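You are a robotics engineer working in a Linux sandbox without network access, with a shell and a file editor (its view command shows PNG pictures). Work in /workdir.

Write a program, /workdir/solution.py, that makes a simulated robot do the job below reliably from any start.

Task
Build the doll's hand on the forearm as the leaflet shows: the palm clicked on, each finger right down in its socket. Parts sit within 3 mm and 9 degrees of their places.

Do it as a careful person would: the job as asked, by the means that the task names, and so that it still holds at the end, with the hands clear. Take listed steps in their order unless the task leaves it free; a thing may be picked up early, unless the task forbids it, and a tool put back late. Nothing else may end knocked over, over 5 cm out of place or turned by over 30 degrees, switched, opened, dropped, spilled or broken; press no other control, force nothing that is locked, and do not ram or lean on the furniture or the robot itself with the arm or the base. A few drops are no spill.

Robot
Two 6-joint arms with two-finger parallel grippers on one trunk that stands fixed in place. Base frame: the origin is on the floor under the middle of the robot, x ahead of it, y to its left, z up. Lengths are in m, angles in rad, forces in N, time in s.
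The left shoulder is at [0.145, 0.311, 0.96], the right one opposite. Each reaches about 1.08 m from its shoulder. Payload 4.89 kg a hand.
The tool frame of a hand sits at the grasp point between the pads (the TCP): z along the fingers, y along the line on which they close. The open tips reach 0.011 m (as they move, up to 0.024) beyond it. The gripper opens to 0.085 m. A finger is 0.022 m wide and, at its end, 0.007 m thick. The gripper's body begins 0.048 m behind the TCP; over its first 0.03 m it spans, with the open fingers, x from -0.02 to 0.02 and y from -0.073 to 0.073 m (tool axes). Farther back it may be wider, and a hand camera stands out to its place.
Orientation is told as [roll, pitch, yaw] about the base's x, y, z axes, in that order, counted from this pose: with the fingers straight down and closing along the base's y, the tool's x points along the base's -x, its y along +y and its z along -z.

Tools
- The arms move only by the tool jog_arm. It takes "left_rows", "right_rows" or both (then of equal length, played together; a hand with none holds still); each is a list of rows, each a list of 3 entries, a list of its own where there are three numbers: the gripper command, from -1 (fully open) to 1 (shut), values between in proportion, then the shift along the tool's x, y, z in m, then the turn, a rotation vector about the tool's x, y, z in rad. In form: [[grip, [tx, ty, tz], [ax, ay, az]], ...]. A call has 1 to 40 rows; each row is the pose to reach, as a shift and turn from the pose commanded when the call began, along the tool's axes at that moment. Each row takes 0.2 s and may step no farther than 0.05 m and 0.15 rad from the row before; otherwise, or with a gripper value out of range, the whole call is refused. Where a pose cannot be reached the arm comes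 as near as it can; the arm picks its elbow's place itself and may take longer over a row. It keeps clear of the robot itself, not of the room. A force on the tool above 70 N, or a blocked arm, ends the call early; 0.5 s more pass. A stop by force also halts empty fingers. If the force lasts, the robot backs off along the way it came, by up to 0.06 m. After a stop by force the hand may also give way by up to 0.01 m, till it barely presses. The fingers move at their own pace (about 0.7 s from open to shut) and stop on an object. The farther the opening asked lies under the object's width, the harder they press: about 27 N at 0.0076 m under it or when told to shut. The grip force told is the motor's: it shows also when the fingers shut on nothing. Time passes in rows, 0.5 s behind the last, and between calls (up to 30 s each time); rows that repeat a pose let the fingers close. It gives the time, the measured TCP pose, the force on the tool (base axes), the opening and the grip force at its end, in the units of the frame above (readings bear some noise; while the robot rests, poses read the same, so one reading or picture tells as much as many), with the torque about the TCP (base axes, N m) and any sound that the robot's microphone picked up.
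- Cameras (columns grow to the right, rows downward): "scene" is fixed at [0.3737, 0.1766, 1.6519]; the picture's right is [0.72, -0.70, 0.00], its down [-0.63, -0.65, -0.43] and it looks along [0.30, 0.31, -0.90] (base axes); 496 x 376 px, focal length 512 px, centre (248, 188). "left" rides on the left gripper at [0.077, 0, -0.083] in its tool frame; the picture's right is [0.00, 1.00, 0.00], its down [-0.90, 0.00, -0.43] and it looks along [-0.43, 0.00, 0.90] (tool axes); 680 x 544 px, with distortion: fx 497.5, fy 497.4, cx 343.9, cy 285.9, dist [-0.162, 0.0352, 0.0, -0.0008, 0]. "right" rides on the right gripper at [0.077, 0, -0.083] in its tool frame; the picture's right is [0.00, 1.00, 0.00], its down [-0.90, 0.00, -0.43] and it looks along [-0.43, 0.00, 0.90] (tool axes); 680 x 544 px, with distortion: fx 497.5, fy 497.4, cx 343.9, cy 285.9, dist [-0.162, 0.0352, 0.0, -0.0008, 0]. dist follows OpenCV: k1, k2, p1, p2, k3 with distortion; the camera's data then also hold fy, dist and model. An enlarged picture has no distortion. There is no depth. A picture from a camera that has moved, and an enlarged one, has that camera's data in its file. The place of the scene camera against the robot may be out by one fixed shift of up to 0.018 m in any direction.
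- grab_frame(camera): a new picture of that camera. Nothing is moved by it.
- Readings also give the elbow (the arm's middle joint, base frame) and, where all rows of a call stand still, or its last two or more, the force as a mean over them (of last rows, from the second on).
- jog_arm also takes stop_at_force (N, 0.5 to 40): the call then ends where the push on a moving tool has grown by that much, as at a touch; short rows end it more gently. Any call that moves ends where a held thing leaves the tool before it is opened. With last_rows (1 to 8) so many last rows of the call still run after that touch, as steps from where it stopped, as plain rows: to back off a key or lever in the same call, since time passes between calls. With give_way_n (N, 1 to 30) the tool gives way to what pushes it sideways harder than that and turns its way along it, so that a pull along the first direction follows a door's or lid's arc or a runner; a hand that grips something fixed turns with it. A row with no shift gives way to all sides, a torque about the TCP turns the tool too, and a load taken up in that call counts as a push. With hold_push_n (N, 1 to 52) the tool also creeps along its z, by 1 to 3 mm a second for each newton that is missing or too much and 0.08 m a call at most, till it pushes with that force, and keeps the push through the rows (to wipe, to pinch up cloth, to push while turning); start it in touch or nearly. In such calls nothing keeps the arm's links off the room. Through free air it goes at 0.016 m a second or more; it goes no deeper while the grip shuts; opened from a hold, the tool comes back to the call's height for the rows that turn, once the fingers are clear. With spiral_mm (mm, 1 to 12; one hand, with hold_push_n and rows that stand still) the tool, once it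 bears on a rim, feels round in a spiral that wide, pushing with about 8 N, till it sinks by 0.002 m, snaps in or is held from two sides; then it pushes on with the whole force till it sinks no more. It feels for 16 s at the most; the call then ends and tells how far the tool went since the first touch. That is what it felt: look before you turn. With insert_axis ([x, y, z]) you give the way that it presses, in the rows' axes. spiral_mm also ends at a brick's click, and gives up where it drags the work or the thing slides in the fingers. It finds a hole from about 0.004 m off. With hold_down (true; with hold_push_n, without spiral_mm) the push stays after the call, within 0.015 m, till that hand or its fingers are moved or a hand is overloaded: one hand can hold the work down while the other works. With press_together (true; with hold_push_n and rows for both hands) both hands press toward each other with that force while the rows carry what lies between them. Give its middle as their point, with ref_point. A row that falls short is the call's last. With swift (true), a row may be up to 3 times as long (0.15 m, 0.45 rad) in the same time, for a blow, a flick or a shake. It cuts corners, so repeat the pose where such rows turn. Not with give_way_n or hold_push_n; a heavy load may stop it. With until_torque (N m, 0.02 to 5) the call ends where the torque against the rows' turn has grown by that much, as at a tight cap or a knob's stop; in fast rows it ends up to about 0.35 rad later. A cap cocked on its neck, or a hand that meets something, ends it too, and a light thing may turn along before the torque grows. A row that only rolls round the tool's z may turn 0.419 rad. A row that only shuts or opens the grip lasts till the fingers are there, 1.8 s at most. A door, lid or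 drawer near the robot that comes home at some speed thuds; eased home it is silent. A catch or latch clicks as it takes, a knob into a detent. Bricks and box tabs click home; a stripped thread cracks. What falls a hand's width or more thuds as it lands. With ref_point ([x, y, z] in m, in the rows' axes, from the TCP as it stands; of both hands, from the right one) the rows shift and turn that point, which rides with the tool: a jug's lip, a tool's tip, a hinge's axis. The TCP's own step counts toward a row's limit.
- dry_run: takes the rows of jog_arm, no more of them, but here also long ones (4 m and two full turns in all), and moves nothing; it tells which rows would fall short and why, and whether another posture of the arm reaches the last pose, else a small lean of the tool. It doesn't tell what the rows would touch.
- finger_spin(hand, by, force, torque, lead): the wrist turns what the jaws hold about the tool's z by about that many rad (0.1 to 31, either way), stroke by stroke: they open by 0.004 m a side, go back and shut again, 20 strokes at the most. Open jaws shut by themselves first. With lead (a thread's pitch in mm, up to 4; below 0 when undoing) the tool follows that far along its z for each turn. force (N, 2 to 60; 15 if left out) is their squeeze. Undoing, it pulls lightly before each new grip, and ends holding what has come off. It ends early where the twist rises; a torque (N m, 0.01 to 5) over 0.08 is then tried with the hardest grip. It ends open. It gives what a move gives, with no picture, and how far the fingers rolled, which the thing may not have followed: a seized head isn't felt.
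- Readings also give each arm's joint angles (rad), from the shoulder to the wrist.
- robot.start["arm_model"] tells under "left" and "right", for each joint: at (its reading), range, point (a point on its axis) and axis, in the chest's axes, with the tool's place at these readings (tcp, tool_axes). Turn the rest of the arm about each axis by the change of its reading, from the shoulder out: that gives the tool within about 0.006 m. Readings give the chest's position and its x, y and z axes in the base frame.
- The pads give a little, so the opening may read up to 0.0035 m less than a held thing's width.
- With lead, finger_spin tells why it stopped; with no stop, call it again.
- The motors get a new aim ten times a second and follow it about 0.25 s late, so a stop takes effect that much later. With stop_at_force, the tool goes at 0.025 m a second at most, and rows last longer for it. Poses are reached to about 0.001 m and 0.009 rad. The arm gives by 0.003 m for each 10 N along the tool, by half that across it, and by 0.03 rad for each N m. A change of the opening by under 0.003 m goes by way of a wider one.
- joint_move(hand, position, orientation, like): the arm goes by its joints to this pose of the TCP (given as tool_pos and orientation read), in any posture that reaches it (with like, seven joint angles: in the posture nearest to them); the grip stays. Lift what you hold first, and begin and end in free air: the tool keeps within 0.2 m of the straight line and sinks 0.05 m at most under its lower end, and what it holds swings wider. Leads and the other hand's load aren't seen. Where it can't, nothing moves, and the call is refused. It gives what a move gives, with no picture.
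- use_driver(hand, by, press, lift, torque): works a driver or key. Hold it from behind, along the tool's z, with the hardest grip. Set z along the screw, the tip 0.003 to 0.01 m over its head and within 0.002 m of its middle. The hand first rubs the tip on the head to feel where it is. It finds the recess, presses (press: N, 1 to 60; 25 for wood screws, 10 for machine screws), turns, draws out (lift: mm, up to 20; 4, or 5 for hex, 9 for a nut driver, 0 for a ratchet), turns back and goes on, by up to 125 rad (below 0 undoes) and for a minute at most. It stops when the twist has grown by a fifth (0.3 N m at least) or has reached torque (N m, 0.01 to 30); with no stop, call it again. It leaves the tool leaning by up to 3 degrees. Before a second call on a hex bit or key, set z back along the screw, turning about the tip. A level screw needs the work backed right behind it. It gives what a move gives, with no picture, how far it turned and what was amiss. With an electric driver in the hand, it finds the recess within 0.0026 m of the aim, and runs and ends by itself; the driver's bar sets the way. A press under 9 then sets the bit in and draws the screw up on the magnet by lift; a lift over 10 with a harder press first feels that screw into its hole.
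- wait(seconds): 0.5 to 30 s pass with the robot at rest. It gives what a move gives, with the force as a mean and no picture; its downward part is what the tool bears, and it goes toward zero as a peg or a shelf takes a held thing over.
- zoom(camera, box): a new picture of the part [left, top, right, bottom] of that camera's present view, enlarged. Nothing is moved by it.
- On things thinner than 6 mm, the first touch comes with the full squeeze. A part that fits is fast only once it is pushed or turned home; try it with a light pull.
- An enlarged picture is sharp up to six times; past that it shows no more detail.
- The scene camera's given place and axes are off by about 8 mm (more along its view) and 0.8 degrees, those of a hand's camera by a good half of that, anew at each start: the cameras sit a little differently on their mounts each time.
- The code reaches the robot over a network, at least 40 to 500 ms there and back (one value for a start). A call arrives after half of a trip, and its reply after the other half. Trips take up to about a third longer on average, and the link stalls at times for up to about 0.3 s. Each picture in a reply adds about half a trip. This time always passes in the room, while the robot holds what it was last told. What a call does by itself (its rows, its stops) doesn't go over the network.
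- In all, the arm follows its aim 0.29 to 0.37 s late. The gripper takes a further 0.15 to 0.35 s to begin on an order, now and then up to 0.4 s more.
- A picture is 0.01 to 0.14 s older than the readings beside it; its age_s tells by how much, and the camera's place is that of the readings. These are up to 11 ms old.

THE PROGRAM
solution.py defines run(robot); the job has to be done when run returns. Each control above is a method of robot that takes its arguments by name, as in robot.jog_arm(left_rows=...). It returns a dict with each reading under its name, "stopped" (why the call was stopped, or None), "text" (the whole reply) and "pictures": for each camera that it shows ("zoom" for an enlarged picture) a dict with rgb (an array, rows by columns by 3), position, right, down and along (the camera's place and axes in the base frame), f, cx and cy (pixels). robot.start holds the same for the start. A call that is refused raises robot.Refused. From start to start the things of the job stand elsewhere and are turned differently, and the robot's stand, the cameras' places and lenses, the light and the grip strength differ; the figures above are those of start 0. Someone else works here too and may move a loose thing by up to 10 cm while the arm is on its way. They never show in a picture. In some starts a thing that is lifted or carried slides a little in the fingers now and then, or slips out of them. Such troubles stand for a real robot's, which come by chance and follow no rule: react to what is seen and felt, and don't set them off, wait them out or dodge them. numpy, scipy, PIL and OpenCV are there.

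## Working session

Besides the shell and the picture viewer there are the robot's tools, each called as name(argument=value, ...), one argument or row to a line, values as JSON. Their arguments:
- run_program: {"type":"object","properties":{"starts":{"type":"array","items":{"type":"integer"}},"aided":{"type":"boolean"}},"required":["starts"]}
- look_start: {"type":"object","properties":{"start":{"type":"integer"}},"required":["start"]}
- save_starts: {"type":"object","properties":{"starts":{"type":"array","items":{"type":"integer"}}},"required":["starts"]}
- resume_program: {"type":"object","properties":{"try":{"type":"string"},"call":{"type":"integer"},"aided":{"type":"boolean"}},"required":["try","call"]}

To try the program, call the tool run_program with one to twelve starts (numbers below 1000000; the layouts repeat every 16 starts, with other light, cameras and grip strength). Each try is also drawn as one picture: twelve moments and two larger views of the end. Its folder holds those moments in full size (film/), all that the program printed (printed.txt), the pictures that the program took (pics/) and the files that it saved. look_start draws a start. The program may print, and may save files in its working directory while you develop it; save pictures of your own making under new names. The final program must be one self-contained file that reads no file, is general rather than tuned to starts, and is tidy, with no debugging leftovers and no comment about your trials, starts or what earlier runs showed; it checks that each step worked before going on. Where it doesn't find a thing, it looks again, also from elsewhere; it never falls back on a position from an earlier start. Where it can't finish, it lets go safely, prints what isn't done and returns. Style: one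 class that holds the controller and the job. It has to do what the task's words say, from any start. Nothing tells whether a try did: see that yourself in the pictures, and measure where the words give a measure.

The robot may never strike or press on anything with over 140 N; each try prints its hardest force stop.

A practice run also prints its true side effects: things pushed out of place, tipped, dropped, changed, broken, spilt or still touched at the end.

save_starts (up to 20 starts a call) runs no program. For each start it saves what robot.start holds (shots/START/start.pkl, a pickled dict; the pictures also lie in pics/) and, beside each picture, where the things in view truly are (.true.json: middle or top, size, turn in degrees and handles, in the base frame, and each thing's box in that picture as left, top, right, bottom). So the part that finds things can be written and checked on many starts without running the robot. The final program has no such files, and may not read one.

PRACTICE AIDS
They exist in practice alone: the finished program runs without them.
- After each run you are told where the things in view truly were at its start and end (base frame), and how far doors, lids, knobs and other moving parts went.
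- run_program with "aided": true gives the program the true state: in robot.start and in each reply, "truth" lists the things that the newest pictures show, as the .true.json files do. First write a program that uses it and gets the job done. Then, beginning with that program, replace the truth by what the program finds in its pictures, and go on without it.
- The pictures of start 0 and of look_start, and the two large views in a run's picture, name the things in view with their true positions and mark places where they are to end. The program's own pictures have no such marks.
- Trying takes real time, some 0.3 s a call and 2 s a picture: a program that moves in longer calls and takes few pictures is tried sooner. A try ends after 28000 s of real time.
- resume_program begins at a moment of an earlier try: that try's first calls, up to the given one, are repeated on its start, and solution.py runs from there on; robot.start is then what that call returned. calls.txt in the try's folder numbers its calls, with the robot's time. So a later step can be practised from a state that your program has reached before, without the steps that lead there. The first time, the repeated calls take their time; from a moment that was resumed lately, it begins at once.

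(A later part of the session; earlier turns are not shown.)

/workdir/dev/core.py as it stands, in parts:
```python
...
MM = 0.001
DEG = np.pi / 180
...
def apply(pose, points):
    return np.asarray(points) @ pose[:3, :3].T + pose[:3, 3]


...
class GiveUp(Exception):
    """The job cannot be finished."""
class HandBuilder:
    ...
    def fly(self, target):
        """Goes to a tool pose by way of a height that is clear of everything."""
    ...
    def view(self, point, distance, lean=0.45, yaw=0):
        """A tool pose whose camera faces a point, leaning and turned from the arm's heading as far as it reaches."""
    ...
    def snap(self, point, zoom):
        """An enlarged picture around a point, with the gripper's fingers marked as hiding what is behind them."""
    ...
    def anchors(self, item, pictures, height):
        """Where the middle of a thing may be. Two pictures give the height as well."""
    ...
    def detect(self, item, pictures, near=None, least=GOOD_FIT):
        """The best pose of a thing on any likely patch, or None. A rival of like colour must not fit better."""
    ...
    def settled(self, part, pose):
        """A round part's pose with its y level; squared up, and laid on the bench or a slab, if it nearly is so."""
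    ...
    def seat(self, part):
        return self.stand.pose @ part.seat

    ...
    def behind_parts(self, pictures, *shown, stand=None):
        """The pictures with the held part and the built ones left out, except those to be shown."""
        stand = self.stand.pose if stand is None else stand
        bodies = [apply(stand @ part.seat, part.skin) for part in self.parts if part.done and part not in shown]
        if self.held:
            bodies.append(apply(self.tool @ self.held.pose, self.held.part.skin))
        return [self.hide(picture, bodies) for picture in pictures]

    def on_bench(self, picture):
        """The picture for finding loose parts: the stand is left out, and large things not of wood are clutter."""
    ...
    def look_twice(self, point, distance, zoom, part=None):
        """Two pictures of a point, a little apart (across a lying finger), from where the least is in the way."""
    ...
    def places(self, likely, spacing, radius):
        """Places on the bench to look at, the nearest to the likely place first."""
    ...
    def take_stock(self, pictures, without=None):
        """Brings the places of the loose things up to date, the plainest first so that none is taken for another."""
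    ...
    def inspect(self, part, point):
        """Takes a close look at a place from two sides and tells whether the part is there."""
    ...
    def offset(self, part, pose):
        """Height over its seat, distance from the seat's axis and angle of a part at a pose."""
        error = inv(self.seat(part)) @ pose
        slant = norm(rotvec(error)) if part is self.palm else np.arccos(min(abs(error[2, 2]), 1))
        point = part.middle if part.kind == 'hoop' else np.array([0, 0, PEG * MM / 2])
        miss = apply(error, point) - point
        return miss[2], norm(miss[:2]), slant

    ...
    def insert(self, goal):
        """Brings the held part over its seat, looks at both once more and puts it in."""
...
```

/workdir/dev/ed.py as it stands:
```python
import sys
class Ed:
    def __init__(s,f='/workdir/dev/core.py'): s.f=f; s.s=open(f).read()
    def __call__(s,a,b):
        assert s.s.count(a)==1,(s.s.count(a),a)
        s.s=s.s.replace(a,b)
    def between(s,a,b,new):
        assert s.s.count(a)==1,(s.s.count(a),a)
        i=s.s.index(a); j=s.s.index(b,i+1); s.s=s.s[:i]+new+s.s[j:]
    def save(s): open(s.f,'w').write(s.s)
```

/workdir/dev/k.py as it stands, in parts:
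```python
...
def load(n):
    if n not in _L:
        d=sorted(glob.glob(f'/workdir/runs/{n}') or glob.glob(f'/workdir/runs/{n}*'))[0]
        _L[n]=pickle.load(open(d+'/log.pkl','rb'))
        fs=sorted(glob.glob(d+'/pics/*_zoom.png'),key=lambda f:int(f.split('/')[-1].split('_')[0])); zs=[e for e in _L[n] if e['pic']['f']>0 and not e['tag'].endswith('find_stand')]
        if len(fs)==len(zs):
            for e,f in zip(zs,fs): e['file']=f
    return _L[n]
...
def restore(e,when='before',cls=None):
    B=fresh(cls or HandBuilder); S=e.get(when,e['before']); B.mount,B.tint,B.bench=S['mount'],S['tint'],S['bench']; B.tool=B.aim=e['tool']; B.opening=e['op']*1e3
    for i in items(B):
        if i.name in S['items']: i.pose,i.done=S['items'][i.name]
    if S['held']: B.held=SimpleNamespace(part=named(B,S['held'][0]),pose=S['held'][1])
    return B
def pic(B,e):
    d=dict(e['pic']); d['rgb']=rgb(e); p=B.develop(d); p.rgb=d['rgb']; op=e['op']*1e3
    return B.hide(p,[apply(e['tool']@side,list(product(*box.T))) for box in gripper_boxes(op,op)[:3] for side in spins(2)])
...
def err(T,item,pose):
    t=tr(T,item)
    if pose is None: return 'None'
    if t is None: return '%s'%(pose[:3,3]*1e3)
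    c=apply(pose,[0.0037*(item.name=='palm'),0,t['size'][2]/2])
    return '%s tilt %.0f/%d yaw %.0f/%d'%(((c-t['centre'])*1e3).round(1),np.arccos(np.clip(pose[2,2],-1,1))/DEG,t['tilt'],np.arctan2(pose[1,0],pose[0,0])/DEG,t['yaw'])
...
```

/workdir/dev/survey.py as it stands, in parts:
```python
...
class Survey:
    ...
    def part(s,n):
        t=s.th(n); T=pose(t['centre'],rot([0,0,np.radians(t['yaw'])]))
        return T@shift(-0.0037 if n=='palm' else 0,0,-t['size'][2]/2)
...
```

View /workdir/v/a.png

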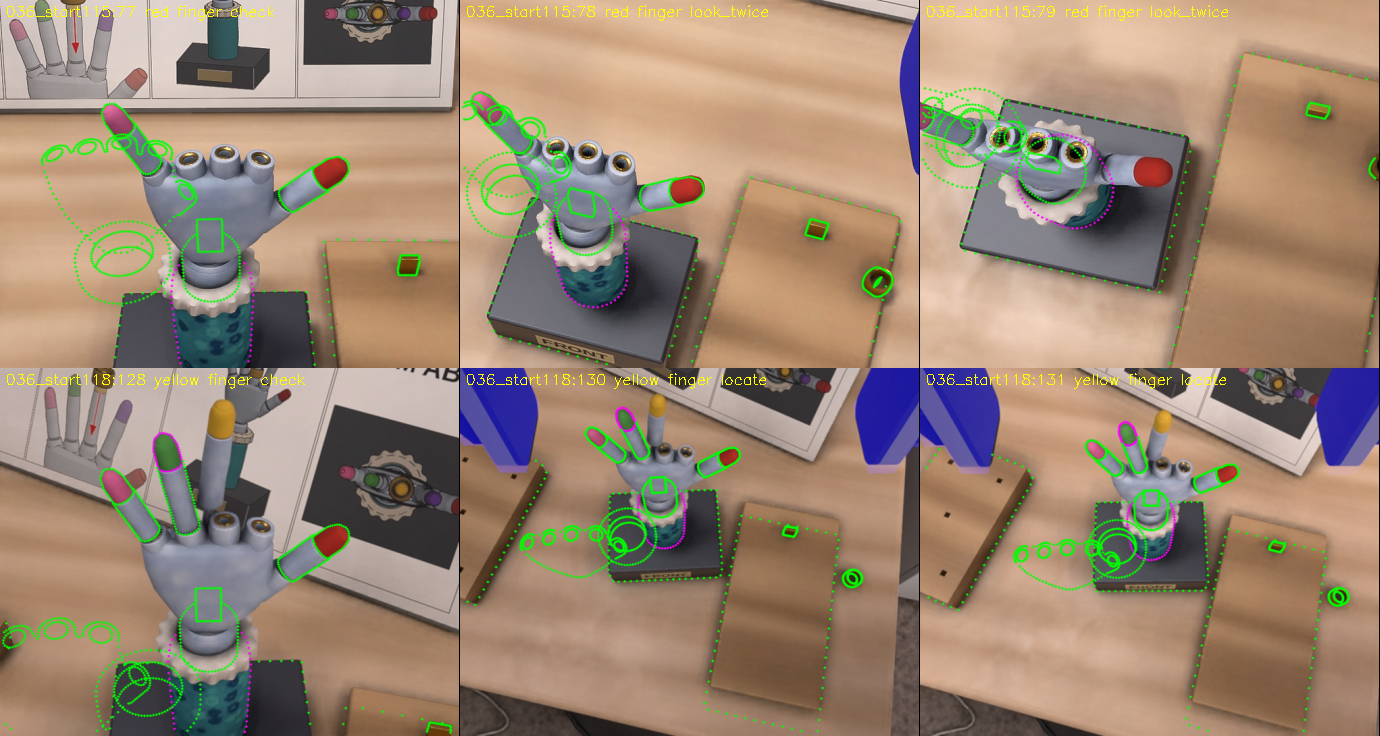

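```bash
cd /workdir/dev; cat > /tmp/e.py <<'E'
import sys; sys.path.insert(0,'/workdir/dev')
from ed import Ed
e=Ed()
e('''        for anchor in self.anchors(item, views, self.bench + item.middle[2]):
''','''        for anchor in self.anchors(item, views, max(self.bench + item.middle[2], 0 if near is None else near[2])):
''')
e.between("    def inspect(self, part, point):","    # Planning",'''    def inspect(self, part, pose):
        """Takes a close look, from two sides, at where a part may be. Tells whether it is there."""
        part.pose, point = pose, apply(pose, part.middle)
        pictures = self.look_twice(point, 0.28, 2.5, part)
        part.pose = self.detect(part, [self.on_bench(picture) for picture in pictures], near=point)
        self.take_stock(pictures, without=part)
        if part.pose is None:
            if point[2] < self.bench + 0.07:
                part.false_leads.append(point)
            return False
        if part is not self.palm:
            part.pose = self.settled(part, part.pose)
        part.last_seen = apply(part.pose, part.middle)
        return True

    def locate(self, part):
        """Finds a part: where it was last seen, on the hand if it was near that, else on sweeps of the bench."""
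        if part.pose is not None and self.inspect(part, part.pose):
            return
        likely = part.last_seen
        if likely is None:
            likely = apply(self.stand.pose, [-0.12 if part.kind == 'finger' else 0.14, 0.04, 0])
        by_the_hand = norm((likely - self.stand.pose[:3, 3])[:2]) < 0.1
        for lean, yaw, least in ((0.35, 0, 0.4), (0, 0, 0.3), (0.35, -1.3, 0.2), (0.35, 1.3, 0.2)):
            if (by_the_hand or least < 0.4) and self.inspect(part, self.seat(part)):
                return
            for place in self.places(likely, 0.17, 0.4):
                self.fly(self.view(place, 0.38, lean, yaw))
                self.overview = picture = self.snap(place, 1.4)
                self.take_stock([picture])
                for _ in range(4):
                    if part.pose is None:
                        part.pose = self.detect(part, self.behind_parts([self.on_bench(picture)]), least=least)
                    if part.pose is None:
                        break
                    if self.inspect(part, part.pose):
                        return
            part.false_leads = []
        raise GiveUp(f'the {part.name} is nowhere to be seen')

''')
e.save()
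E
python3 /tmp/e.py; python3 - <<'E'
from k import *
L=load('036_start115')
B=restore(L[78]); P=[B.on_bench(pic(B,e)) for e in L[78:80]]; part=B.fingers[1]; near=apply(part.pose,part.middle)
pose=B.detect(part,P,near=near); print(err(L[79]['T'],part,pose), np.array(B.offset(part,B.settled(part,pose)))/[MM,MM,DEG])
E
cat r1.py | head -30
```

```text
# regression of inspect: python3 r1.py part-regex [run-regex]
from k import *
import k as K
from multiprocessing import Pool
def cases(run):
    L=load(run); out=[]; i=0
    while i<len(L)-1:
        if L[i]['tag'].endswith('inspect/look_twice') and L[i+1]['tag'].endswith('inspect/look_twice'):
            out.append(i); i+=2
        else: i+=1
    return out
def one(run,i):
    L=load(run); e=L[i+1]; B=restore(e); part=named(B,e['part']); t=tr(e['T'],part)
    if t is None or e['t']-t['at']>1: return None
    P=[pic(B,x) for x in L[i:i+2]]; c=np.array(t['centre'])
    if max(norm(B.pixels(p,c)-[340,272]) for p in P)>230: return None
    part.pose=None
    return B,part,P,t,e
def work(run):
    res=[]
    try: I=cases(run)
    except Exception as x: return []
    for i in I:
        e=load(run)[i]
        if not re.search(sys.argv[1],e['part']): continue
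        r=one(run,i)
        if not r: continue
        B,part,P,t,e=r; t0=time.process_time()
        pose=B.detect(part,[B.on_bench(p) for p in P],near=np.array(t['centre']))
        if pose is not None and part is not B.palm: pose=B.settled(part,pose)Traceback (most recent call last):
  File "<stdin>", line 4, in <module>
  File "/workdir/dev/core.py", line 691, in settled
    heading, tilt = bearing(pose[:3, 2]), np.arccos(np.clip(pose[2, 2], -1, 1))
                            ~~~~^^^^^^^
TypeError: 'NoneType' object is not subscriptable
```

```bash
cd /workdir/dev; ls; wc -l core.py; diff core.py core_035.py
```

```text
a.py
brief.py
c1.py
c2.py
cases.pkl
core.py
core_017.py
core_018.py
core_019.py
core_025.py
core_027.py
core_031.py
core_034.py
core_035.py
d1.py
d2.py
d3.py
d4.py
e1.py
ed.py
f1.py
f2.py
f3.py
fin.py
g1.py
g2.py
g3.py
geo.py
h.py
h1.py
h2.py
h3.py
h4.py
h5.py
ins.sh
k.py
k1.py
k2.py
k3.py
k4.py
k5.py
k6.py
lib.py
m1.py
mc.py
mk.sh
p1.py
p2.py
p3.py
p4.py
p5.py
p6.py
q1.py
r1.py
r2.py
r3.py
res.py
sheet.py
show.sh
survey.py
t1.py
t2.py
t3.py
t4.py
t5.py
t6.py
t7.py
t8.py
t9.py
tail.py
u1.py
u2.py
u3.py
u4.py
vis.py
x_drag.py
x_drop.py
x_dry.py
x_ins.py
x_prof.py
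x_res.py
x_ring.py
x_ring2.py
x_short.py
1407 core.py
681c681
<         for anchor in self.anchors(item, views, max(self.bench + item.middle[2], 0 if near is None else near[2])):
---
>         for anchor in self.anchors(item, views, self.bench + item.middle[2]):
910,912c910,911
<     def inspect(self, part, pose):
<         """Takes a close look, from two sides, at where a part may be. Tells whether it is there."""
<         part.pose, point = pose, apply(pose, part.middle)
---
>     def inspect(self, part, point):
>         """Takes a close look at a place from two sides and tells whether the part is there."""
917,918c916
<             if point[2] < self.bench + 0.07:
<                 part.false_leads.append(point)
---
>             part.false_leads.append(point)
926,927c924,925
<         """Finds a part: where it was last seen, on the hand if it was near that, else on sweeps of the bench."""
<         if part.pose is not None and self.inspect(part, part.pose):
---
>         """Finds a part: where it was last seen, else on sweeps of the bench from several sides."""
>         if part.pose is not None and self.inspect(part, apply(part.pose, part.middle)):
932d929
<         by_the_hand = norm((likely - self.stand.pose[:3, 3])[:2]) < 0.1
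934,935d930
<             if (by_the_hand or least < 0.4) and self.inspect(part, self.seat(part)):
<                 return
945c940
<                     if self.inspect(part, part.pose):
---
>                     if self.inspect(part, apply(part.pose, part.middle)):
```

```bash
cd /workdir/dev; sed -n 1,520p core.py
```

```text
"""Builds the doll's hand on its forearm with the left arm, guided by the camera on that hand.

Every thing is described by a few convex pieces. Their outlines are fitted to the pictures to find where a thing
is, and their surfaces keep the gripper clear of it. Poses are 4 x 4 matrices; shapes are given in mm.
"""
from copy import copy
from itertools import product, takewhile
from types import SimpleNamespace

import cv2
import numpy as np
from numpy.linalg import inv, norm
from scipy.optimize import least_squares
from scipy.spatial import ConvexHull
from scipy.spatial.transform import Rotation

MM = 0.001
DEG = np.pi / 180
DOWN = np.diag([-1.0, 1.0, -1.0, 1.0])
FULL_OPENING = 85
USUAL_BENCH = 0.75
GOOD_FIT = 0.45

# Ways to plan a grasp, the most careful first: how far the tips may graze, and the length of the straight run-in.
MANNERS = [{'leeway': leeway * MM, 'run_in': run_in * MM} for leeway, run_in in ((2, 40), (7, 40), (7, 100))]

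# Hue and its spread in degrees, then the strengths at which a colour begins to count and counts in full.
HUES = {'teal': (200, 45, 0.25, 0.55), 'green': (127, 25, 0.35, 0.7), 'purple': (-58, 19, 0.3, 0.65),
        'pink': (-23, 16, 0.3, 0.6), 'red': (12, 20, 0.45, 0.85), 'yellow': (79, 14, 0.6, 1.0),
        'gold': (73, 18, 0.5, 0.85)}

# In the leaflet's order: length and radius, then x, z and slant of the socket's mouth on the palm.
FINGERS = {'pink': (42, 3.85, -18.45, 42.05, -21), 'red': (40, 4.7, 27.5, 25.15, 42),
           'green': (50, 4, -6.25, 45.45, -10), 'yellow': (55, 4, 6.15, 47.9, 0.5),
           'purple': (48, 4, 18.55, 45.15, 12)}
PEG = 13
WRIST_TOP = 91.7
BASE = 44.4, 34.5


def shift(x, y, z):
    pose = np.eye(4)
    pose[:3, 3] = x, y, z
    return pose


def turn(x, y, z):
    pose = np.eye(4)
    pose[:3, :3] = cv2.Rodrigues(np.array([x, y, z], float))[0]
    return pose


def spins(count, span=360):
    return [turn(0, 0, angle * DEG) for angle in np.arange(count) * span / count]


def either_way(about_x, about_y):
    return [turn(side * about_x * DEG, side * about_y * DEG, 0) for side in (1, -1)]


def rotvec(pose):
    return Rotation.from_matrix(pose[:3, :3]).as_rotvec()


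def apply(pose, points):
    return np.asarray(points) @ pose[:3, :3].T + pose[:3, 3]


def ramp(value, low, high):
    return np.clip((value - low) / (high - low), 0, 1)


def first(pair):
    return pair[0]


def wrap(angle):
    return (angle + np.pi) % (2 * np.pi) - np.pi


def bearing(direction):
    return np.arctan2(direction[1], direction[0])


def on_level(slack):
    """The slack of a thing that can only slide and turn on the bench."""
    return slack, slack, 0.02, 0.01, 0.01, slack


def lathe(*profile):
    """Points of a round body about z, from (radius, height) pairs."""
    return loft(*[(0, radius, radius, z) for radius, z in profile], roundness=1)


def loft(*sections, roundness):
    """Points of a body with oval sections: (middle in x, half size in x, half size in y, height)."""
    around = np.linspace(0, 2 * np.pi, 32, endpoint=False)
    ring = np.c_[np.cos(around), np.sin(around)]
    ring = np.sign(ring) * np.abs(ring) ** roundness
    return MM * np.array([(middle + x * a, y * b, z) for middle, x, y, z in sections for a, b in ring])


def block(x, y, bottom, top):
    """Corners of a box about z, from its half sizes and heights."""
    return MM * np.array(list(product((-x, x), (-y, y), (bottom, top))))


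def piece(colour, points, pose=np.eye(4), kind='solid'):
    """A convex piece of a thing. Its kind is solid, face (flat, seen from +z only) or hole."""
    return SimpleNamespace(colour=colour, points=apply(pose, points), kind=kind, axis=pose[:3, 2])


def skin(shape):
    """The origin of a shape and points spread over its surface."""
    points = [np.zeros((1, 3))]
    for solid in (p.points for p in shape if p.kind == 'solid'):
        for corners in solid[ConvexHull(solid).simplices]:
            steps = int(norm(corners - np.roll(corners, 1, 0), axis=1).max() / (4 * MM)) + 1
            shares = [(i, j, steps - i - j) for i in range(steps + 1) for j in range(steps + 1 - i)]
            points.append(np.array(shares) / steps @ corners)
    points = np.vstack(points)
    return points[np.unique(np.round(points / (3 * MM)), axis=0, return_index=True)[1]]


def tip_reach(opening):
    return 24 - 13 * (opening / FULL_OPENING) ** 2.7


def gripper_boxes(width, opening):
    """Lower and upper corners of pad, bracket, knuckle, links, body, camera and its counterpart, on the +y side."""
    near, far, tip = width / 2, opening / 2, tip_reach(width)
    return MM * np.array([((-11, near, tip - 38), (11, far + 6.5, tip)),
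                          ((-7.5, near + 6, -30), (7.5, far + 13.5, tip - 6)),
                          ((-15, near, -38), (15, far + 33, tip - 40)), ((-20, -1, -100), (20, 64 + far / 5, -36)),
                          ((-38, -1, -260), (38, 25, -95)), ((-25, -1, -260), (25, 39, -95)),
                          ((30, -1, -125), (99, 15, -80)), ((-54, -1, -122), (-30, 15, -81))])


def both_sides(boxes):
    """The corners of each of the gripper's boxes and of its mirror image."""
    return [box[list(product((0, 1), repeat=3)), (0, 1, 2)] * (1, side, 1) for box in boxes for side in (1, -1)]


def grips(height, width, depths, facings=(np.eye(4),), cost=0, leans=range(-90, 91, 15), off_centre=True):
    """Ways to hold a part at a height on its axis: the tool's pose in the part's frame, with a cost."""
    holds = [(0, depth) for depth in depths] + off_centre * [*product((-6, 6), depths), (-8.5, 2.3), (8.5, 2.3)]
    gaps = [gap for gap in (5, 2.5) if width + 2 * gap <= FULL_OPENING]
    ways = []
    for facing, lean, (aside, depth), gap in product(facings, leans, holds, gaps):
        pose = shift(0, 0, height * MM) @ facing @ turn(0, lean * DEG, 0) @ DOWN
        pose = pose @ shift(aside * MM, 0, (depth - tip_reach(width)) * MM)
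        boxes = gripper_boxes(width, width + 2 * gap)
        total = cost + abs(lean) / 20 + abs(aside) / 8 + 2 * (depths[0] / depth) ** 0.5 + 5 / gap
        ways.append(SimpleNamespace(pose=pose, width=width, opening=width + 2 * gap, boxes=boxes,
                                    corners=np.vstack(both_sides(boxes)), cost=total, **MANNERS[0]))
    return ways


def tilted(*tilts):
    """Rests at the given tilts in all directions, each with leeway in degrees."""
    return [(spin @ turn(0, tilt * DEG, 0), leeway) for tilt, count, leeway in tilts for spin in spins(count)]


def thing(name, shape, spot, middle, rests, **more):
    """spot: colour and radii of its patch in a picture. rests: ways it may lie, with the tilt (degrees) each allows."""
    return SimpleNamespace(name=name, shape=shape, skin=skin(shape), colour=spot[0], radii=spot[1:], rests=rests,
                           middle=MM * np.array(middle), coarseness=np.clip(spot[2] / 12, 0.8, 2),
                           pose=None, last_seen=None, pressed=False, done=False, false_leads=[], lain=[], **more)


def hoop(name, colour, outer, inner, height, spot, **more):
    shape = [piece(colour, lathe((outer, 0.1 * height), (outer, 0.9 * height)))]
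    shape += [piece(colour, lathe((inner, share * height)), kind='hole') for share in (0.03, 0.97)]
    rests = tilted((0, 1, 0.1), (30, 8, 15), (75, 8, 15))
    return thing(name, shape, spot, (0, 0, height / 2), rests, kind='hoop', push=4,
                 turns=spins(24), lies=[[np.eye(4)], either_way(0, 30)],
                 grips=grips(height / 2, 2 * outer, (height / 2 - 1.5, 1.2, 0.3)), **more)


def socket(colour):
    _, _, x, z, slant = FINGERS[colour]
    return shift(x * MM, 0, z * MM) @ turn(0, slant * DEG, 0)


def finger(colour):
    length, r = FINGERS[colour][:2]
    tip = lathe((r, length - 11.1), (0.98 * r, length - 5), (0.71 * r, length - 1.5), (0.27 * r, length))
    shape = [piece(colour, tip), piece('plain', lathe((1.04 * r, PEG), (1.08 * r, length - 11.1)))]
    rests = tilted((0, 1, 2), (25, 8, 15), (55, 14, 15), (90, 20, 15), (125, 14, 15), (155, 8, 15))
    ways = grips(length - 8, 2 * r, (7, 3, 1.5))
    from_the_side = [lean for lean in range(-165, 166, 15) if abs(lean) > 30]
    for height in (length / 2 + 4, PEG + 5, PEG):
        ways += grips(height, 2 * r, (7, 3, 1.5), cost=3, leans=from_the_side)
    by_the_ends = [turn(0, 0, 90 * DEG) @ end for end in either_way(90, 0)]
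    ways += grips(length / 2, length, (3, 1.7), by_the_ends, cost=6, leans=[0])
    return thing(colour + ' finger', shape, (colour, 0, 5, 9), (0, 0, length - 6), rests, kind='finger', push=9,
                 turns=spins(24), lies=[either_way(0, tilt) for tilt in (90, 120, 60, 145)], grips=ways,
                 entry=PEG * MM, seat=shift(0, 0, WRIST_TOP * MM) @ socket(colour) @ shift(0, 0, -PEG * MM))


def palm_shape(pose):
    shape = [piece('plain', loft((0, 8, 8.3, 0), (1.4, 15.6, 8.8, 8), (2.4, 21.4, 8.5, 16), (0.85, 22.8, 8, 27),
                                 (0.1, 23, 7, 37.2), roundness=0.7), pose)]
    for colour in FINGERS:
        shape += [piece('plain', lathe((5.2, -8), (5.2, -0.4), (4.6, 0.2)), pose @ socket(colour)),
                  piece('brass', lathe((3.25, 0)), pose @ socket(colour), 'face')]
    return shape


def palm():
    tipped = either_way(65, 0) + either_way(100, 0) + either_way(0, 65) + either_way(0, 118) + [DOWN]
    rests = [(spin, 2) for spin in spins(12)] + [(spin @ tip, 15) for tip in tipped for spin in spins(12)]
    ways = grips(31, 16, (8, 5), spins(2))
    for x, z, slant, width, cost in ((0, 41, 0, 47, 4), (4.5, 22, 0, 54, 5), (3, 24, 90, 48, 6), (-2, 24, 45, 52, 7)):
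        across = [shift(x * MM, 0, 0) @ turn(0, slant * DEG, 0) @ turn(0, 0, angle * DEG) for angle in (90, -90)]
        ways += grips(z, width, (6, 4), across, cost)
    return thing('palm', palm_shape(np.eye(4)), ('plain', 0, 25, 33), (3, 0, 27), rests, kind='palm', push=18,
                 turns=spins(1), lies=[[np.eye(4)], either_way(90, 0), either_way(120, 0), either_way(55, 0)],
                 grips=ways, entry=15 * MM, seat=shift(0, 0, WRIST_TOP * MM))


class Setback(Exception):
    """A step went wrong in a way that is worth another try."""


class GiveUp(Exception):
    """The job cannot be finished."""


class HandBuilder:
    def __init__(self, robot):
        self.robot = robot
        self.read(robot.start)
        self.aim, self.grip, self.sounds = self.tool, -1.0, ''
        self.shoulder = np.add(robot.start['chest position'], robot.start['arm_model']['left']['point'][0])
        self.lens = robot.start['pictures']['left']
        self.camera_on_tool = inv(self.tool) @ self.frame_of(self.lens)
        self.mount, self.tint, self.bench = np.eye(4), (0, 0), USUAL_BENCH
        self.held, self.overview, self.failed_grasps, self.knocks = None, None, [], 0

        flat = [(spin, 0.2) for spin in spins(6, 180)]
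        self.stand = thing('stand', [piece('teal', lathe((16.2, 25), (17, 65), (16, 73.6))),
                                     piece('plain', block(*BASE, 0, 25)),
                                     piece('grey', lathe((11.35, 73.6), (11.35, 88.8), (9.7, 92))),
                                     piece('gold', block(4.7, 1.7, 92, 106.2))], ('teal', 0, 20, 30), (0, 0, 52), flat,
                           grips=grips(45, 33, (8,), spins(12), leans=(-75, -60, 60, 75), off_centre=False), slid=0)
        self.board = thing('board', [piece('board', block(42, 80, 0, 8))], ('board', 0, 70, 90), (0, 0, 8), flat)
        self.tang = thing('tang', [piece('gold', block(4.7, 1.7, 0, 12))], ('gold', 0, 7.5, 10), (0, 0, 6), flat)
        across = [shift(0, y * MM, 0) @ side for y in range(-60, 61, 15) for side in spins(4)[1::2]]
        self.rack = thing('rack', [piece('board', block(40, 65, 0, 20))], ('board', 0, 60, 80), (0, 0, 20), flat,
                          grips=grips(15, 80, (3,), across, leans=range(-45, 46, 15), off_centre=False), slid=0)
        self.cuff = hoop('cuff', 'plain', 19, 12.35, 10, ('plain', 12, 19, 23), entry=33 * MM,
                         seat=shift(0, 0, 73.6 * MM))
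        self.palm = palm()
        self.ring = hoop('ring', 'gold', 6.8, 4.96, 8, ('gold', 0, 7.5, 10), entry=42 * MM,
                         seat=shift(0, 0, WRIST_TOP * MM) @ socket('yellow'))
        self.fingers = [finger(colour) for colour in FINGERS]
        self.parts = [self.cuff, self.palm, *self.fingers, self.ring]

    # The arm

    def read(self, reply):
        self.tool = shift(*reply['left_tool_pos'])
        self.tool[:3, :3] = Rotation.from_euler('xyz', reply['left_orientation']).as_matrix() @ DOWN[:3, :3]
        self.opening = reply['left_opening'] / MM

    def jog(self, path, **options):
        """Plays a list of tool poses. Tells whether the call was stopped."""
        steps = [inv(self.aim) @ pose for pose in path]
        rows = [[self.grip, step[:3, 3].tolist(), rotvec(step).tolist()] for step in steps]
        reply = self.robot.jog_arm(left_rows=rows, **options)
        self.read(reply)
        self.sounds += str(reply.get('heard', ''))
        error = inv(path[-1]) @ self.tool
        calm = len(path) > 1 and path[-1] is path[-2]
        if reply['stopped'] or 'hold_push_n' in options or norm(error[:3, 3]) > (1.5 if calm else 10) * MM:
            self.aim = self.tool
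        else:
            self.aim = path[-1] @ shift(*0.25 * calm * error[:3, 3]) @ turn(*0.25 * calm * rotvec(error))
        if self.held and self.opening < self.held.grip.width - 4:
            part, self.held, self.grip = self.held.part, None, -1.0
            part.pose, part.last_seen, part.lain = None, self.tool[:3, 3], []
            raise Setback(f'the {part.name} slipped out')
        return bool(reply['stopped'])

    def posture(self, tool):
        """The arm's heading and the wrist's pitch, side and roll angles; then the place of the wrist's first joint."""
        x, y, z = apply(tool, [0, 0, -0.242]) - self.shoulder
        radius = max(np.hypot(x, y), 0.14)
        heading = np.arctan2(y, x) + np.arcsin(0.133 / radius)
        axes = turn(0, 0, -heading) @ tool @ DOWN
        pitch, roll = np.arctan2(axes[0, 2], axes[2, 2]), np.arctan2(axes[1, 0], axes[1, 1])
        joint = np.sqrt(radius ** 2 - 0.133 ** 2) - 0.1 * np.cos(pitch), z + 0.1 * np.sin(pitch)
        return np.array([heading, pitch, np.arcsin(np.clip(-axes[1, 2], -1, 1)), roll]), joint

    def wrist_is_clear(self, heading, pitch, out, up):
        """Whether the wrist's housings stay off the bench, the doll's hand and the leaflet behind it."""
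        height = self.shoulder[2] + up - self.bench
        if self.stand.pose is None or height < 0.08:
            return height >= 0.08
        x, y, _ = apply(turn(0, 0, -heading), self.stand.pose[:3, 3] - self.shoulder)
        gap = np.hypot(max(out - x, x - out - 0.1 * np.cos(pitch), 0), max(y - 0.02, -y - 0.133, 0))
        behind = np.hypot(out + 0.1 * np.cos(pitch), 0.133) - np.hypot(x, y)
        return (height > 0.24 or gap > 0.11) and behind < 0.14 + 0.7 * (height - 0.1 * np.sin(pitch))

    def effort(self, tool):
        """How awkward a tool pose is; infinite out of reach, or where the wrist or the camera would hit something."""
        if tool[2, 2] > 0.15:
            return np.inf
        (heading, pitch, side, roll), (out, up) = self.posture(tool)
        stretch = np.hypot(out, up)
        if not (0.26 < stretch < 0.8 and -1.6 < pitch < 0.8 and -1.1 < side < 0.8 and abs(roll) < 2.8
                and self.wrist_is_clear(heading, pitch, out, up)):
            return np.inf
        slope = np.arctan2(up, out) - np.arccos(stretch / 0.82)
        forearm = np.array([np.cos(slope), 0, np.sin(slope)])
        camera = apply(turn(0, 0, -heading), apply(tool, [0.09, 0, -0.1]) - self.shoulder) - [out, 0, up]
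        if norm(camera - min(camera @ forearm, 0) * forearm) < 0.11:
            return np.inf
        return 1.5 * (pitch ** 2 + side ** 2) + 3 * max(pitch, 0) ** 2 + 0.25 * roll ** 2 + 3 * ramp(stretch, 0.77, 0.8)

    def between(self, start, end, shares):
        """Tool poses on the straight line between two, with the wrist's joints turning evenly."""
        before, after = self.posture(start)[0], self.posture(end)[0]
        for share in shares:
            heading, pitch, side, roll = before + share * (after - before)
            place = shift(*start[:3, 3] + share * (end - start)[:3, 3])
            yield place @ turn(0, 0, heading) @ turn(0, pitch, 0) @ turn(side, 0, 0) @ turn(0, 0, roll) @ DOWN

    def move(self, target, step=0.045, rest=0, **options):
        """Goes to a tool pose in a straight line. Tells whether a touch ended the move."""
        angle = np.abs(self.posture(target)[0] - self.posture(self.aim)[0])
        turning = angle[0] + angle[3] + norm(angle[1:3])
        rows = int(1.3 * max(norm((target - self.aim)[:3, 3]) / step, turning / 0.135)) + 1
        if rows + rest > 40:
            halves = list(self.between(self.aim, target, (0.5, 1)))
            return any(self.move(pose, step, rest, **options) for pose in halves)
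        shares = np.arange(1, rows + 1) / rows
        shares = 0.55 * shares + 0.45 * np.sin(shares * np.pi / 2) ** 2
        stopped = self.jog([*self.between(self.aim, target, shares)] + [target] * rest, **options)
        if not (stopped and options) and norm((self.tool - target)[:3, 3]) > 10 * MM:
            self.knocks += stopped
            raise Setback('the arm was held up')
        return stopped

    def aloft(self, tool):
        """The tool pose, raised till the wrist, the gripper and its load pass over all the things."""
        points = np.vstack(both_sides(gripper_boxes(0, self.opening)))
        if self.held:
            points = np.vstack([points, apply(self.held.pose, self.held.part.skin)])
        top = max([self.bench + 0.11] + [cloud[:, 2].max() for cloud in self.clouds(self.held and self.held.part)])
        lowest = min(apply(tool, points)[:, 2].min(), self.shoulder[2] + self.posture(tool)[1][1] - 0.045)
        return shift(0, 0, max(0, top + 0.025 - lowest)) @ tool

    def overhead(self, tool, level):
        """The tool pose raised to a level, and drawn toward the robot as far as the arm's reach asks."""
        tool = shift(0, 0, max(0, level - tool[2, 3])) @ tool
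        (heading, *_), (out, up) = self.posture(tool)
        return shift(*apply(turn(0, 0, heading), [min(0, np.sqrt(0.79 ** 2 - up ** 2) - out), 0, 0])) @ tool

    def fly(self, target):
        """Goes to a tool pose by way of a height that is clear of everything."""
        level = max(self.aloft(shift(0, 0, -pose[2, 3]) @ pose)[2, 3]
                    for pose in self.between(self.aim, target, np.linspace(0, 1, 5)))
        for pose in (self.aim, target):
            if pose[2, 3] < level - 3 * MM:
                self.move(self.overhead(pose, level))
        if target[2, 3] < level - 3 * MM:
            self.creep(target)
        else:
            self.move(target, rest=2)

    def creep(self, target):
        """Goes to a tool pose among the things, where nothing should be touched before the end."""
        start = self.aim
        if self.move(target, 0.01, rest=2, stop_at_force=6) and norm((self.tool - target)[:3, 3]) > 2.5 * MM:
            self.move(start, 0.02)
            raise Setback('something is in the way')

    def set_opening(self, opening, rows=3):
        self.grip = float(np.clip(1 - 2 * opening / FULL_OPENING, -1, 1))
        self.jog([self.aim] * rows)

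    def park_right_arm(self):
        axes = Rotation.from_euler('xyz', self.robot.start['right_orientation']).as_matrix() @ DOWN[:3, :3]
        way = axes.T @ [-0.05, -0.22, 0.05]
        self.robot.jog_arm(right_rows=[[-1, (way * row / 7).tolist(), [0, 0, 0]] for row in range(1, 8)])

    # Pictures

    def view(self, point, distance, lean=0.45, yaw=0):
        """A tool pose whose camera faces a point, leaning and turned from the arm's heading as far as it reaches."""
        heading = self.posture(shift(*point) @ DOWN)[0][0]
        outward = (point - self.shoulder)[:2]
        easy = np.r_[self.shoulder[:2] + 0.65 * outward / norm(outward), self.bench]
        for nearer, share in product(np.linspace(0, 1, 11), repeat=2):
            facing = turn(0, 0, heading + yaw * (1 - share ** 2)) @ turn(0, -lean - share * (1 - lean), 0) @ DOWN
            camera = shift(*point + nearer * (easy - point)) @ facing @ turn(0, 0, np.pi / 2) @ shift(0, 0, -distance)
            tool = self.aloft(camera @ inv(self.camera_on_tool))
            if self.effort(tool) < np.inf:
                return tool
        raise Setback('the place to look at is out of reach')

    @staticmethod
    def frame_of(shot):
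        frame = shift(*shot['position'])
        frame[:3, :3] = Rotation.from_matrix(np.array([shot['right'], shot['down'], shot['along']]).T).as_matrix()
        return frame

    def develop(self, shot):
        """Splits a picture into brightness and two colour ratios, which shadows leave alone."""
        logs = np.log(cv2.GaussianBlur(shot['rgb'].astype(np.float32), (0, 0), 0.7) + 4)
        return SimpleNamespace(frame=self.frame_of(shot), f=shot['f'], centre=np.array([shot['cx'], shot['cy']]) - 0.5,
                               u=logs[..., 0] - logs[..., 1], v=logs[..., 1] - logs[..., 2], light=logs.mean(2),
                               hidden=np.zeros(logs.shape[:2], bool), clutter=np.zeros(logs.shape[:2], bool), maps={})

    def snap(self, point, zoom):
        """An enlarged picture around a point, with the gripper's fingers marked as hiding what is behind them."""
        seen = apply(inv(self.tool @ self.camera_on_tool @ self.mount), point)
        ray = np.clip(seen[:2] / max(seen[2], 0.01), -0.8, 0.8)
        ray = ray * np.polyval([*self.lens['dist'][1::-1], 1], ray @ ray)
        size = np.array(self.lens['rgb'].shape[1::-1])
        half = size / 2 / zoom
        middle = np.clip(self.lens['f'] * ray + [self.lens['cx'], self.lens['cy']], half, size - half)
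        box = np.r_[middle - half, middle + half].round().astype(int).tolist()
        picture = self.develop(self.robot.zoom(camera='left', box=box)['pictures']['zoom'])
        return self.hide(picture, apply(self.tool, both_sides(gripper_boxes(self.opening, self.opening)[:3])))

    def camera(self, picture):
        return picture.frame @ self.mount

    def pixels(self, picture, points):
        seen = apply(inv(self.camera(picture)), points)
        return picture.centre + picture.f * seen[..., :2] / np.maximum(seen[..., 2:], 0.01)

    def shows(self, picture, points):
        """Which of the points lie in the open part of a picture."""
        pixels = self.pixels(picture, points).reshape(-1, 2)
        inside = np.clip(pixels, 4, np.array(picture.light.shape[::-1]) - 5)
        return (pixels == inside).all(1) & ~picture.hidden[tuple(inside.astype(int).T[::-1])]

    def cover(self, picture, bodies):
        """The pixels that convex bodies take up."""
        covered = np.zeros(picture.light.shape, np.uint8)
        for body in bodies:
            cv2.fillConvexPoly(covered, cv2.convexHull(self.pixels(picture, body).round().astype(np.int32)), 1)
        return covered > 0

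    def hide(self, picture, bodies):
        """A copy of the picture in which convex bodies are left out of all fits."""
        picture = copy(picture)
        picture.hidden = picture.hidden | self.cover(picture, bodies)
        return picture

    def balance(self, picture):
        """Takes the camera's colour cast from the bench, the commonest warm and bright colour in the picture."""
        warm = (picture.u > 0.05) & (picture.v > 0.08) & (picture.light > np.percentile(picture.light, 60))
        counts = np.histogram2d(picture.u[warm], picture.v[warm], 100, [[0, 1], [0, 1]])[0]
        peak = np.unravel_index(cv2.GaussianBlur(counts, (0, 0), 2).argmax(), counts.shape)
        self.tint = (peak[0] + 0.5) / 100 - 0.14, (peak[1] + 0.5) / 100 - 0.22

    def colour_map(self, picture, colour):
        """How much each pixel has a colour. Any colour without a hue stands for what is not wood."""
        if colour not in picture.maps:
            u, v = picture.u - self.tint[0], picture.v - self.tint[1]
            if colour in HUES:
                hue, spread, faint, full = HUES[colour]
                off = np.abs(wrap(np.arctan2(v, u) - hue * DEG)) / DEG
                found = ramp(off, 1.25 * spread, 0.75 * spread) * ramp(np.hypot(u, v), faint, full)
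            elif colour == 'board':
                found = ramp(u + v, 0.3, 0.58) * ramp(v, 0.75, 0.6)
            elif colour == 'brass':
                found = ramp(u + v, -0.1, 0.35)
            else:
                found = ramp(u + v, 0.34, 0.1) * ramp(np.hypot(u, v), 0.5, 0.35)
            picture.maps[colour] = found.astype(np.float32)
        return picture.maps[colour]

    def on_plane(self, picture, pixel, height):
        eye = self.camera(picture)
        ray = eye[:3, :3] @ np.r_[(pixel - picture.centre) / picture.f, 1]
        return eye[:3, 3] + ray * (height - eye[2, 3]) / min(ray[2], -0.1)

    def spots(self, picture, item, height, count=6):
        """Places at the given height where a patch like that of the thing stands out, best first."""
        rows, columns = picture.light.shape
        corners = np.array([self.on_plane(picture, np.array(c), height)[:2] for c in product((0, columns), (0, rows))])
        eye = self.camera(picture)
        low, high = (np.clip(c, eye[:2, 3] - 0.9, eye[:2, 3] + 0.9) for c in (corners.min(0), corners.max(0)))
        inner, outer, clear = item.radii
        cell = max(outer * MM / 8, (eye[2, 3] - height) / picture.f)
        lens = np.array([[picture.f, 0, picture.centre[0]], [0, picture.f, picture.centre[1]], [0, 0, 1]])
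        warp = lens @ (inv(eye) @ shift(*low, height))[:3, [0, 1, 3]] * [cell, cell, 1]
        flat = cv2.warpPerspective(self.colour_map(picture, item.colour) * ~picture.hidden, warp,
                                   tuple(((high - low) / cell).astype(int) + 1),
                                   flags=cv2.INTER_LINEAR | cv2.WARP_INVERSE_MAP)
        size = int(1.3 * clear * MM / cell) + 1
        radius = np.hypot(*np.mgrid[-size:size + 1, -size:size + 1]) * cell / MM
        flat = cv2.morphologyEx(flat, cv2.MORPH_TOPHAT, (radius <= outer).astype(np.uint8))
        patch = (radius >= inner) & (radius <= outer)
        around = (radius < 0.75 * inner) | (radius >= clear) & (radius <= 1.3 * clear)
        score = cv2.filter2D(flat, -1, patch / patch.sum() - around / around.sum(), borderType=cv2.BORDER_CONSTANT)
        found = []
        while len(found) < count and score.max() > 0.12:
            row, column = np.unravel_index(score.argmax(), score.shape)
            found.append(np.r_[low + cell * np.array([column, row]), height])
            cv2.circle(score, (int(column), int(row)), int(0.7 * size), 0, -1)
        return found

    # Fitting shapes to pictures

    def outline(self, picture, shape, pose):
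        """Visible points along the outlines of a shape: for each piece the points, pixels and outward directions."""
        view = inv(self.camera(picture)) @ pose
        hulls = []
        for part in shape:
            seen = apply(view, part.points)
            middle = seen.mean(0)
            turned_away = part.kind == 'face' and view[:3, :3] @ part.axis @ middle > -0.25 * norm(middle)
            if seen[:, 2].min() < 0.02 or turned_away:
```

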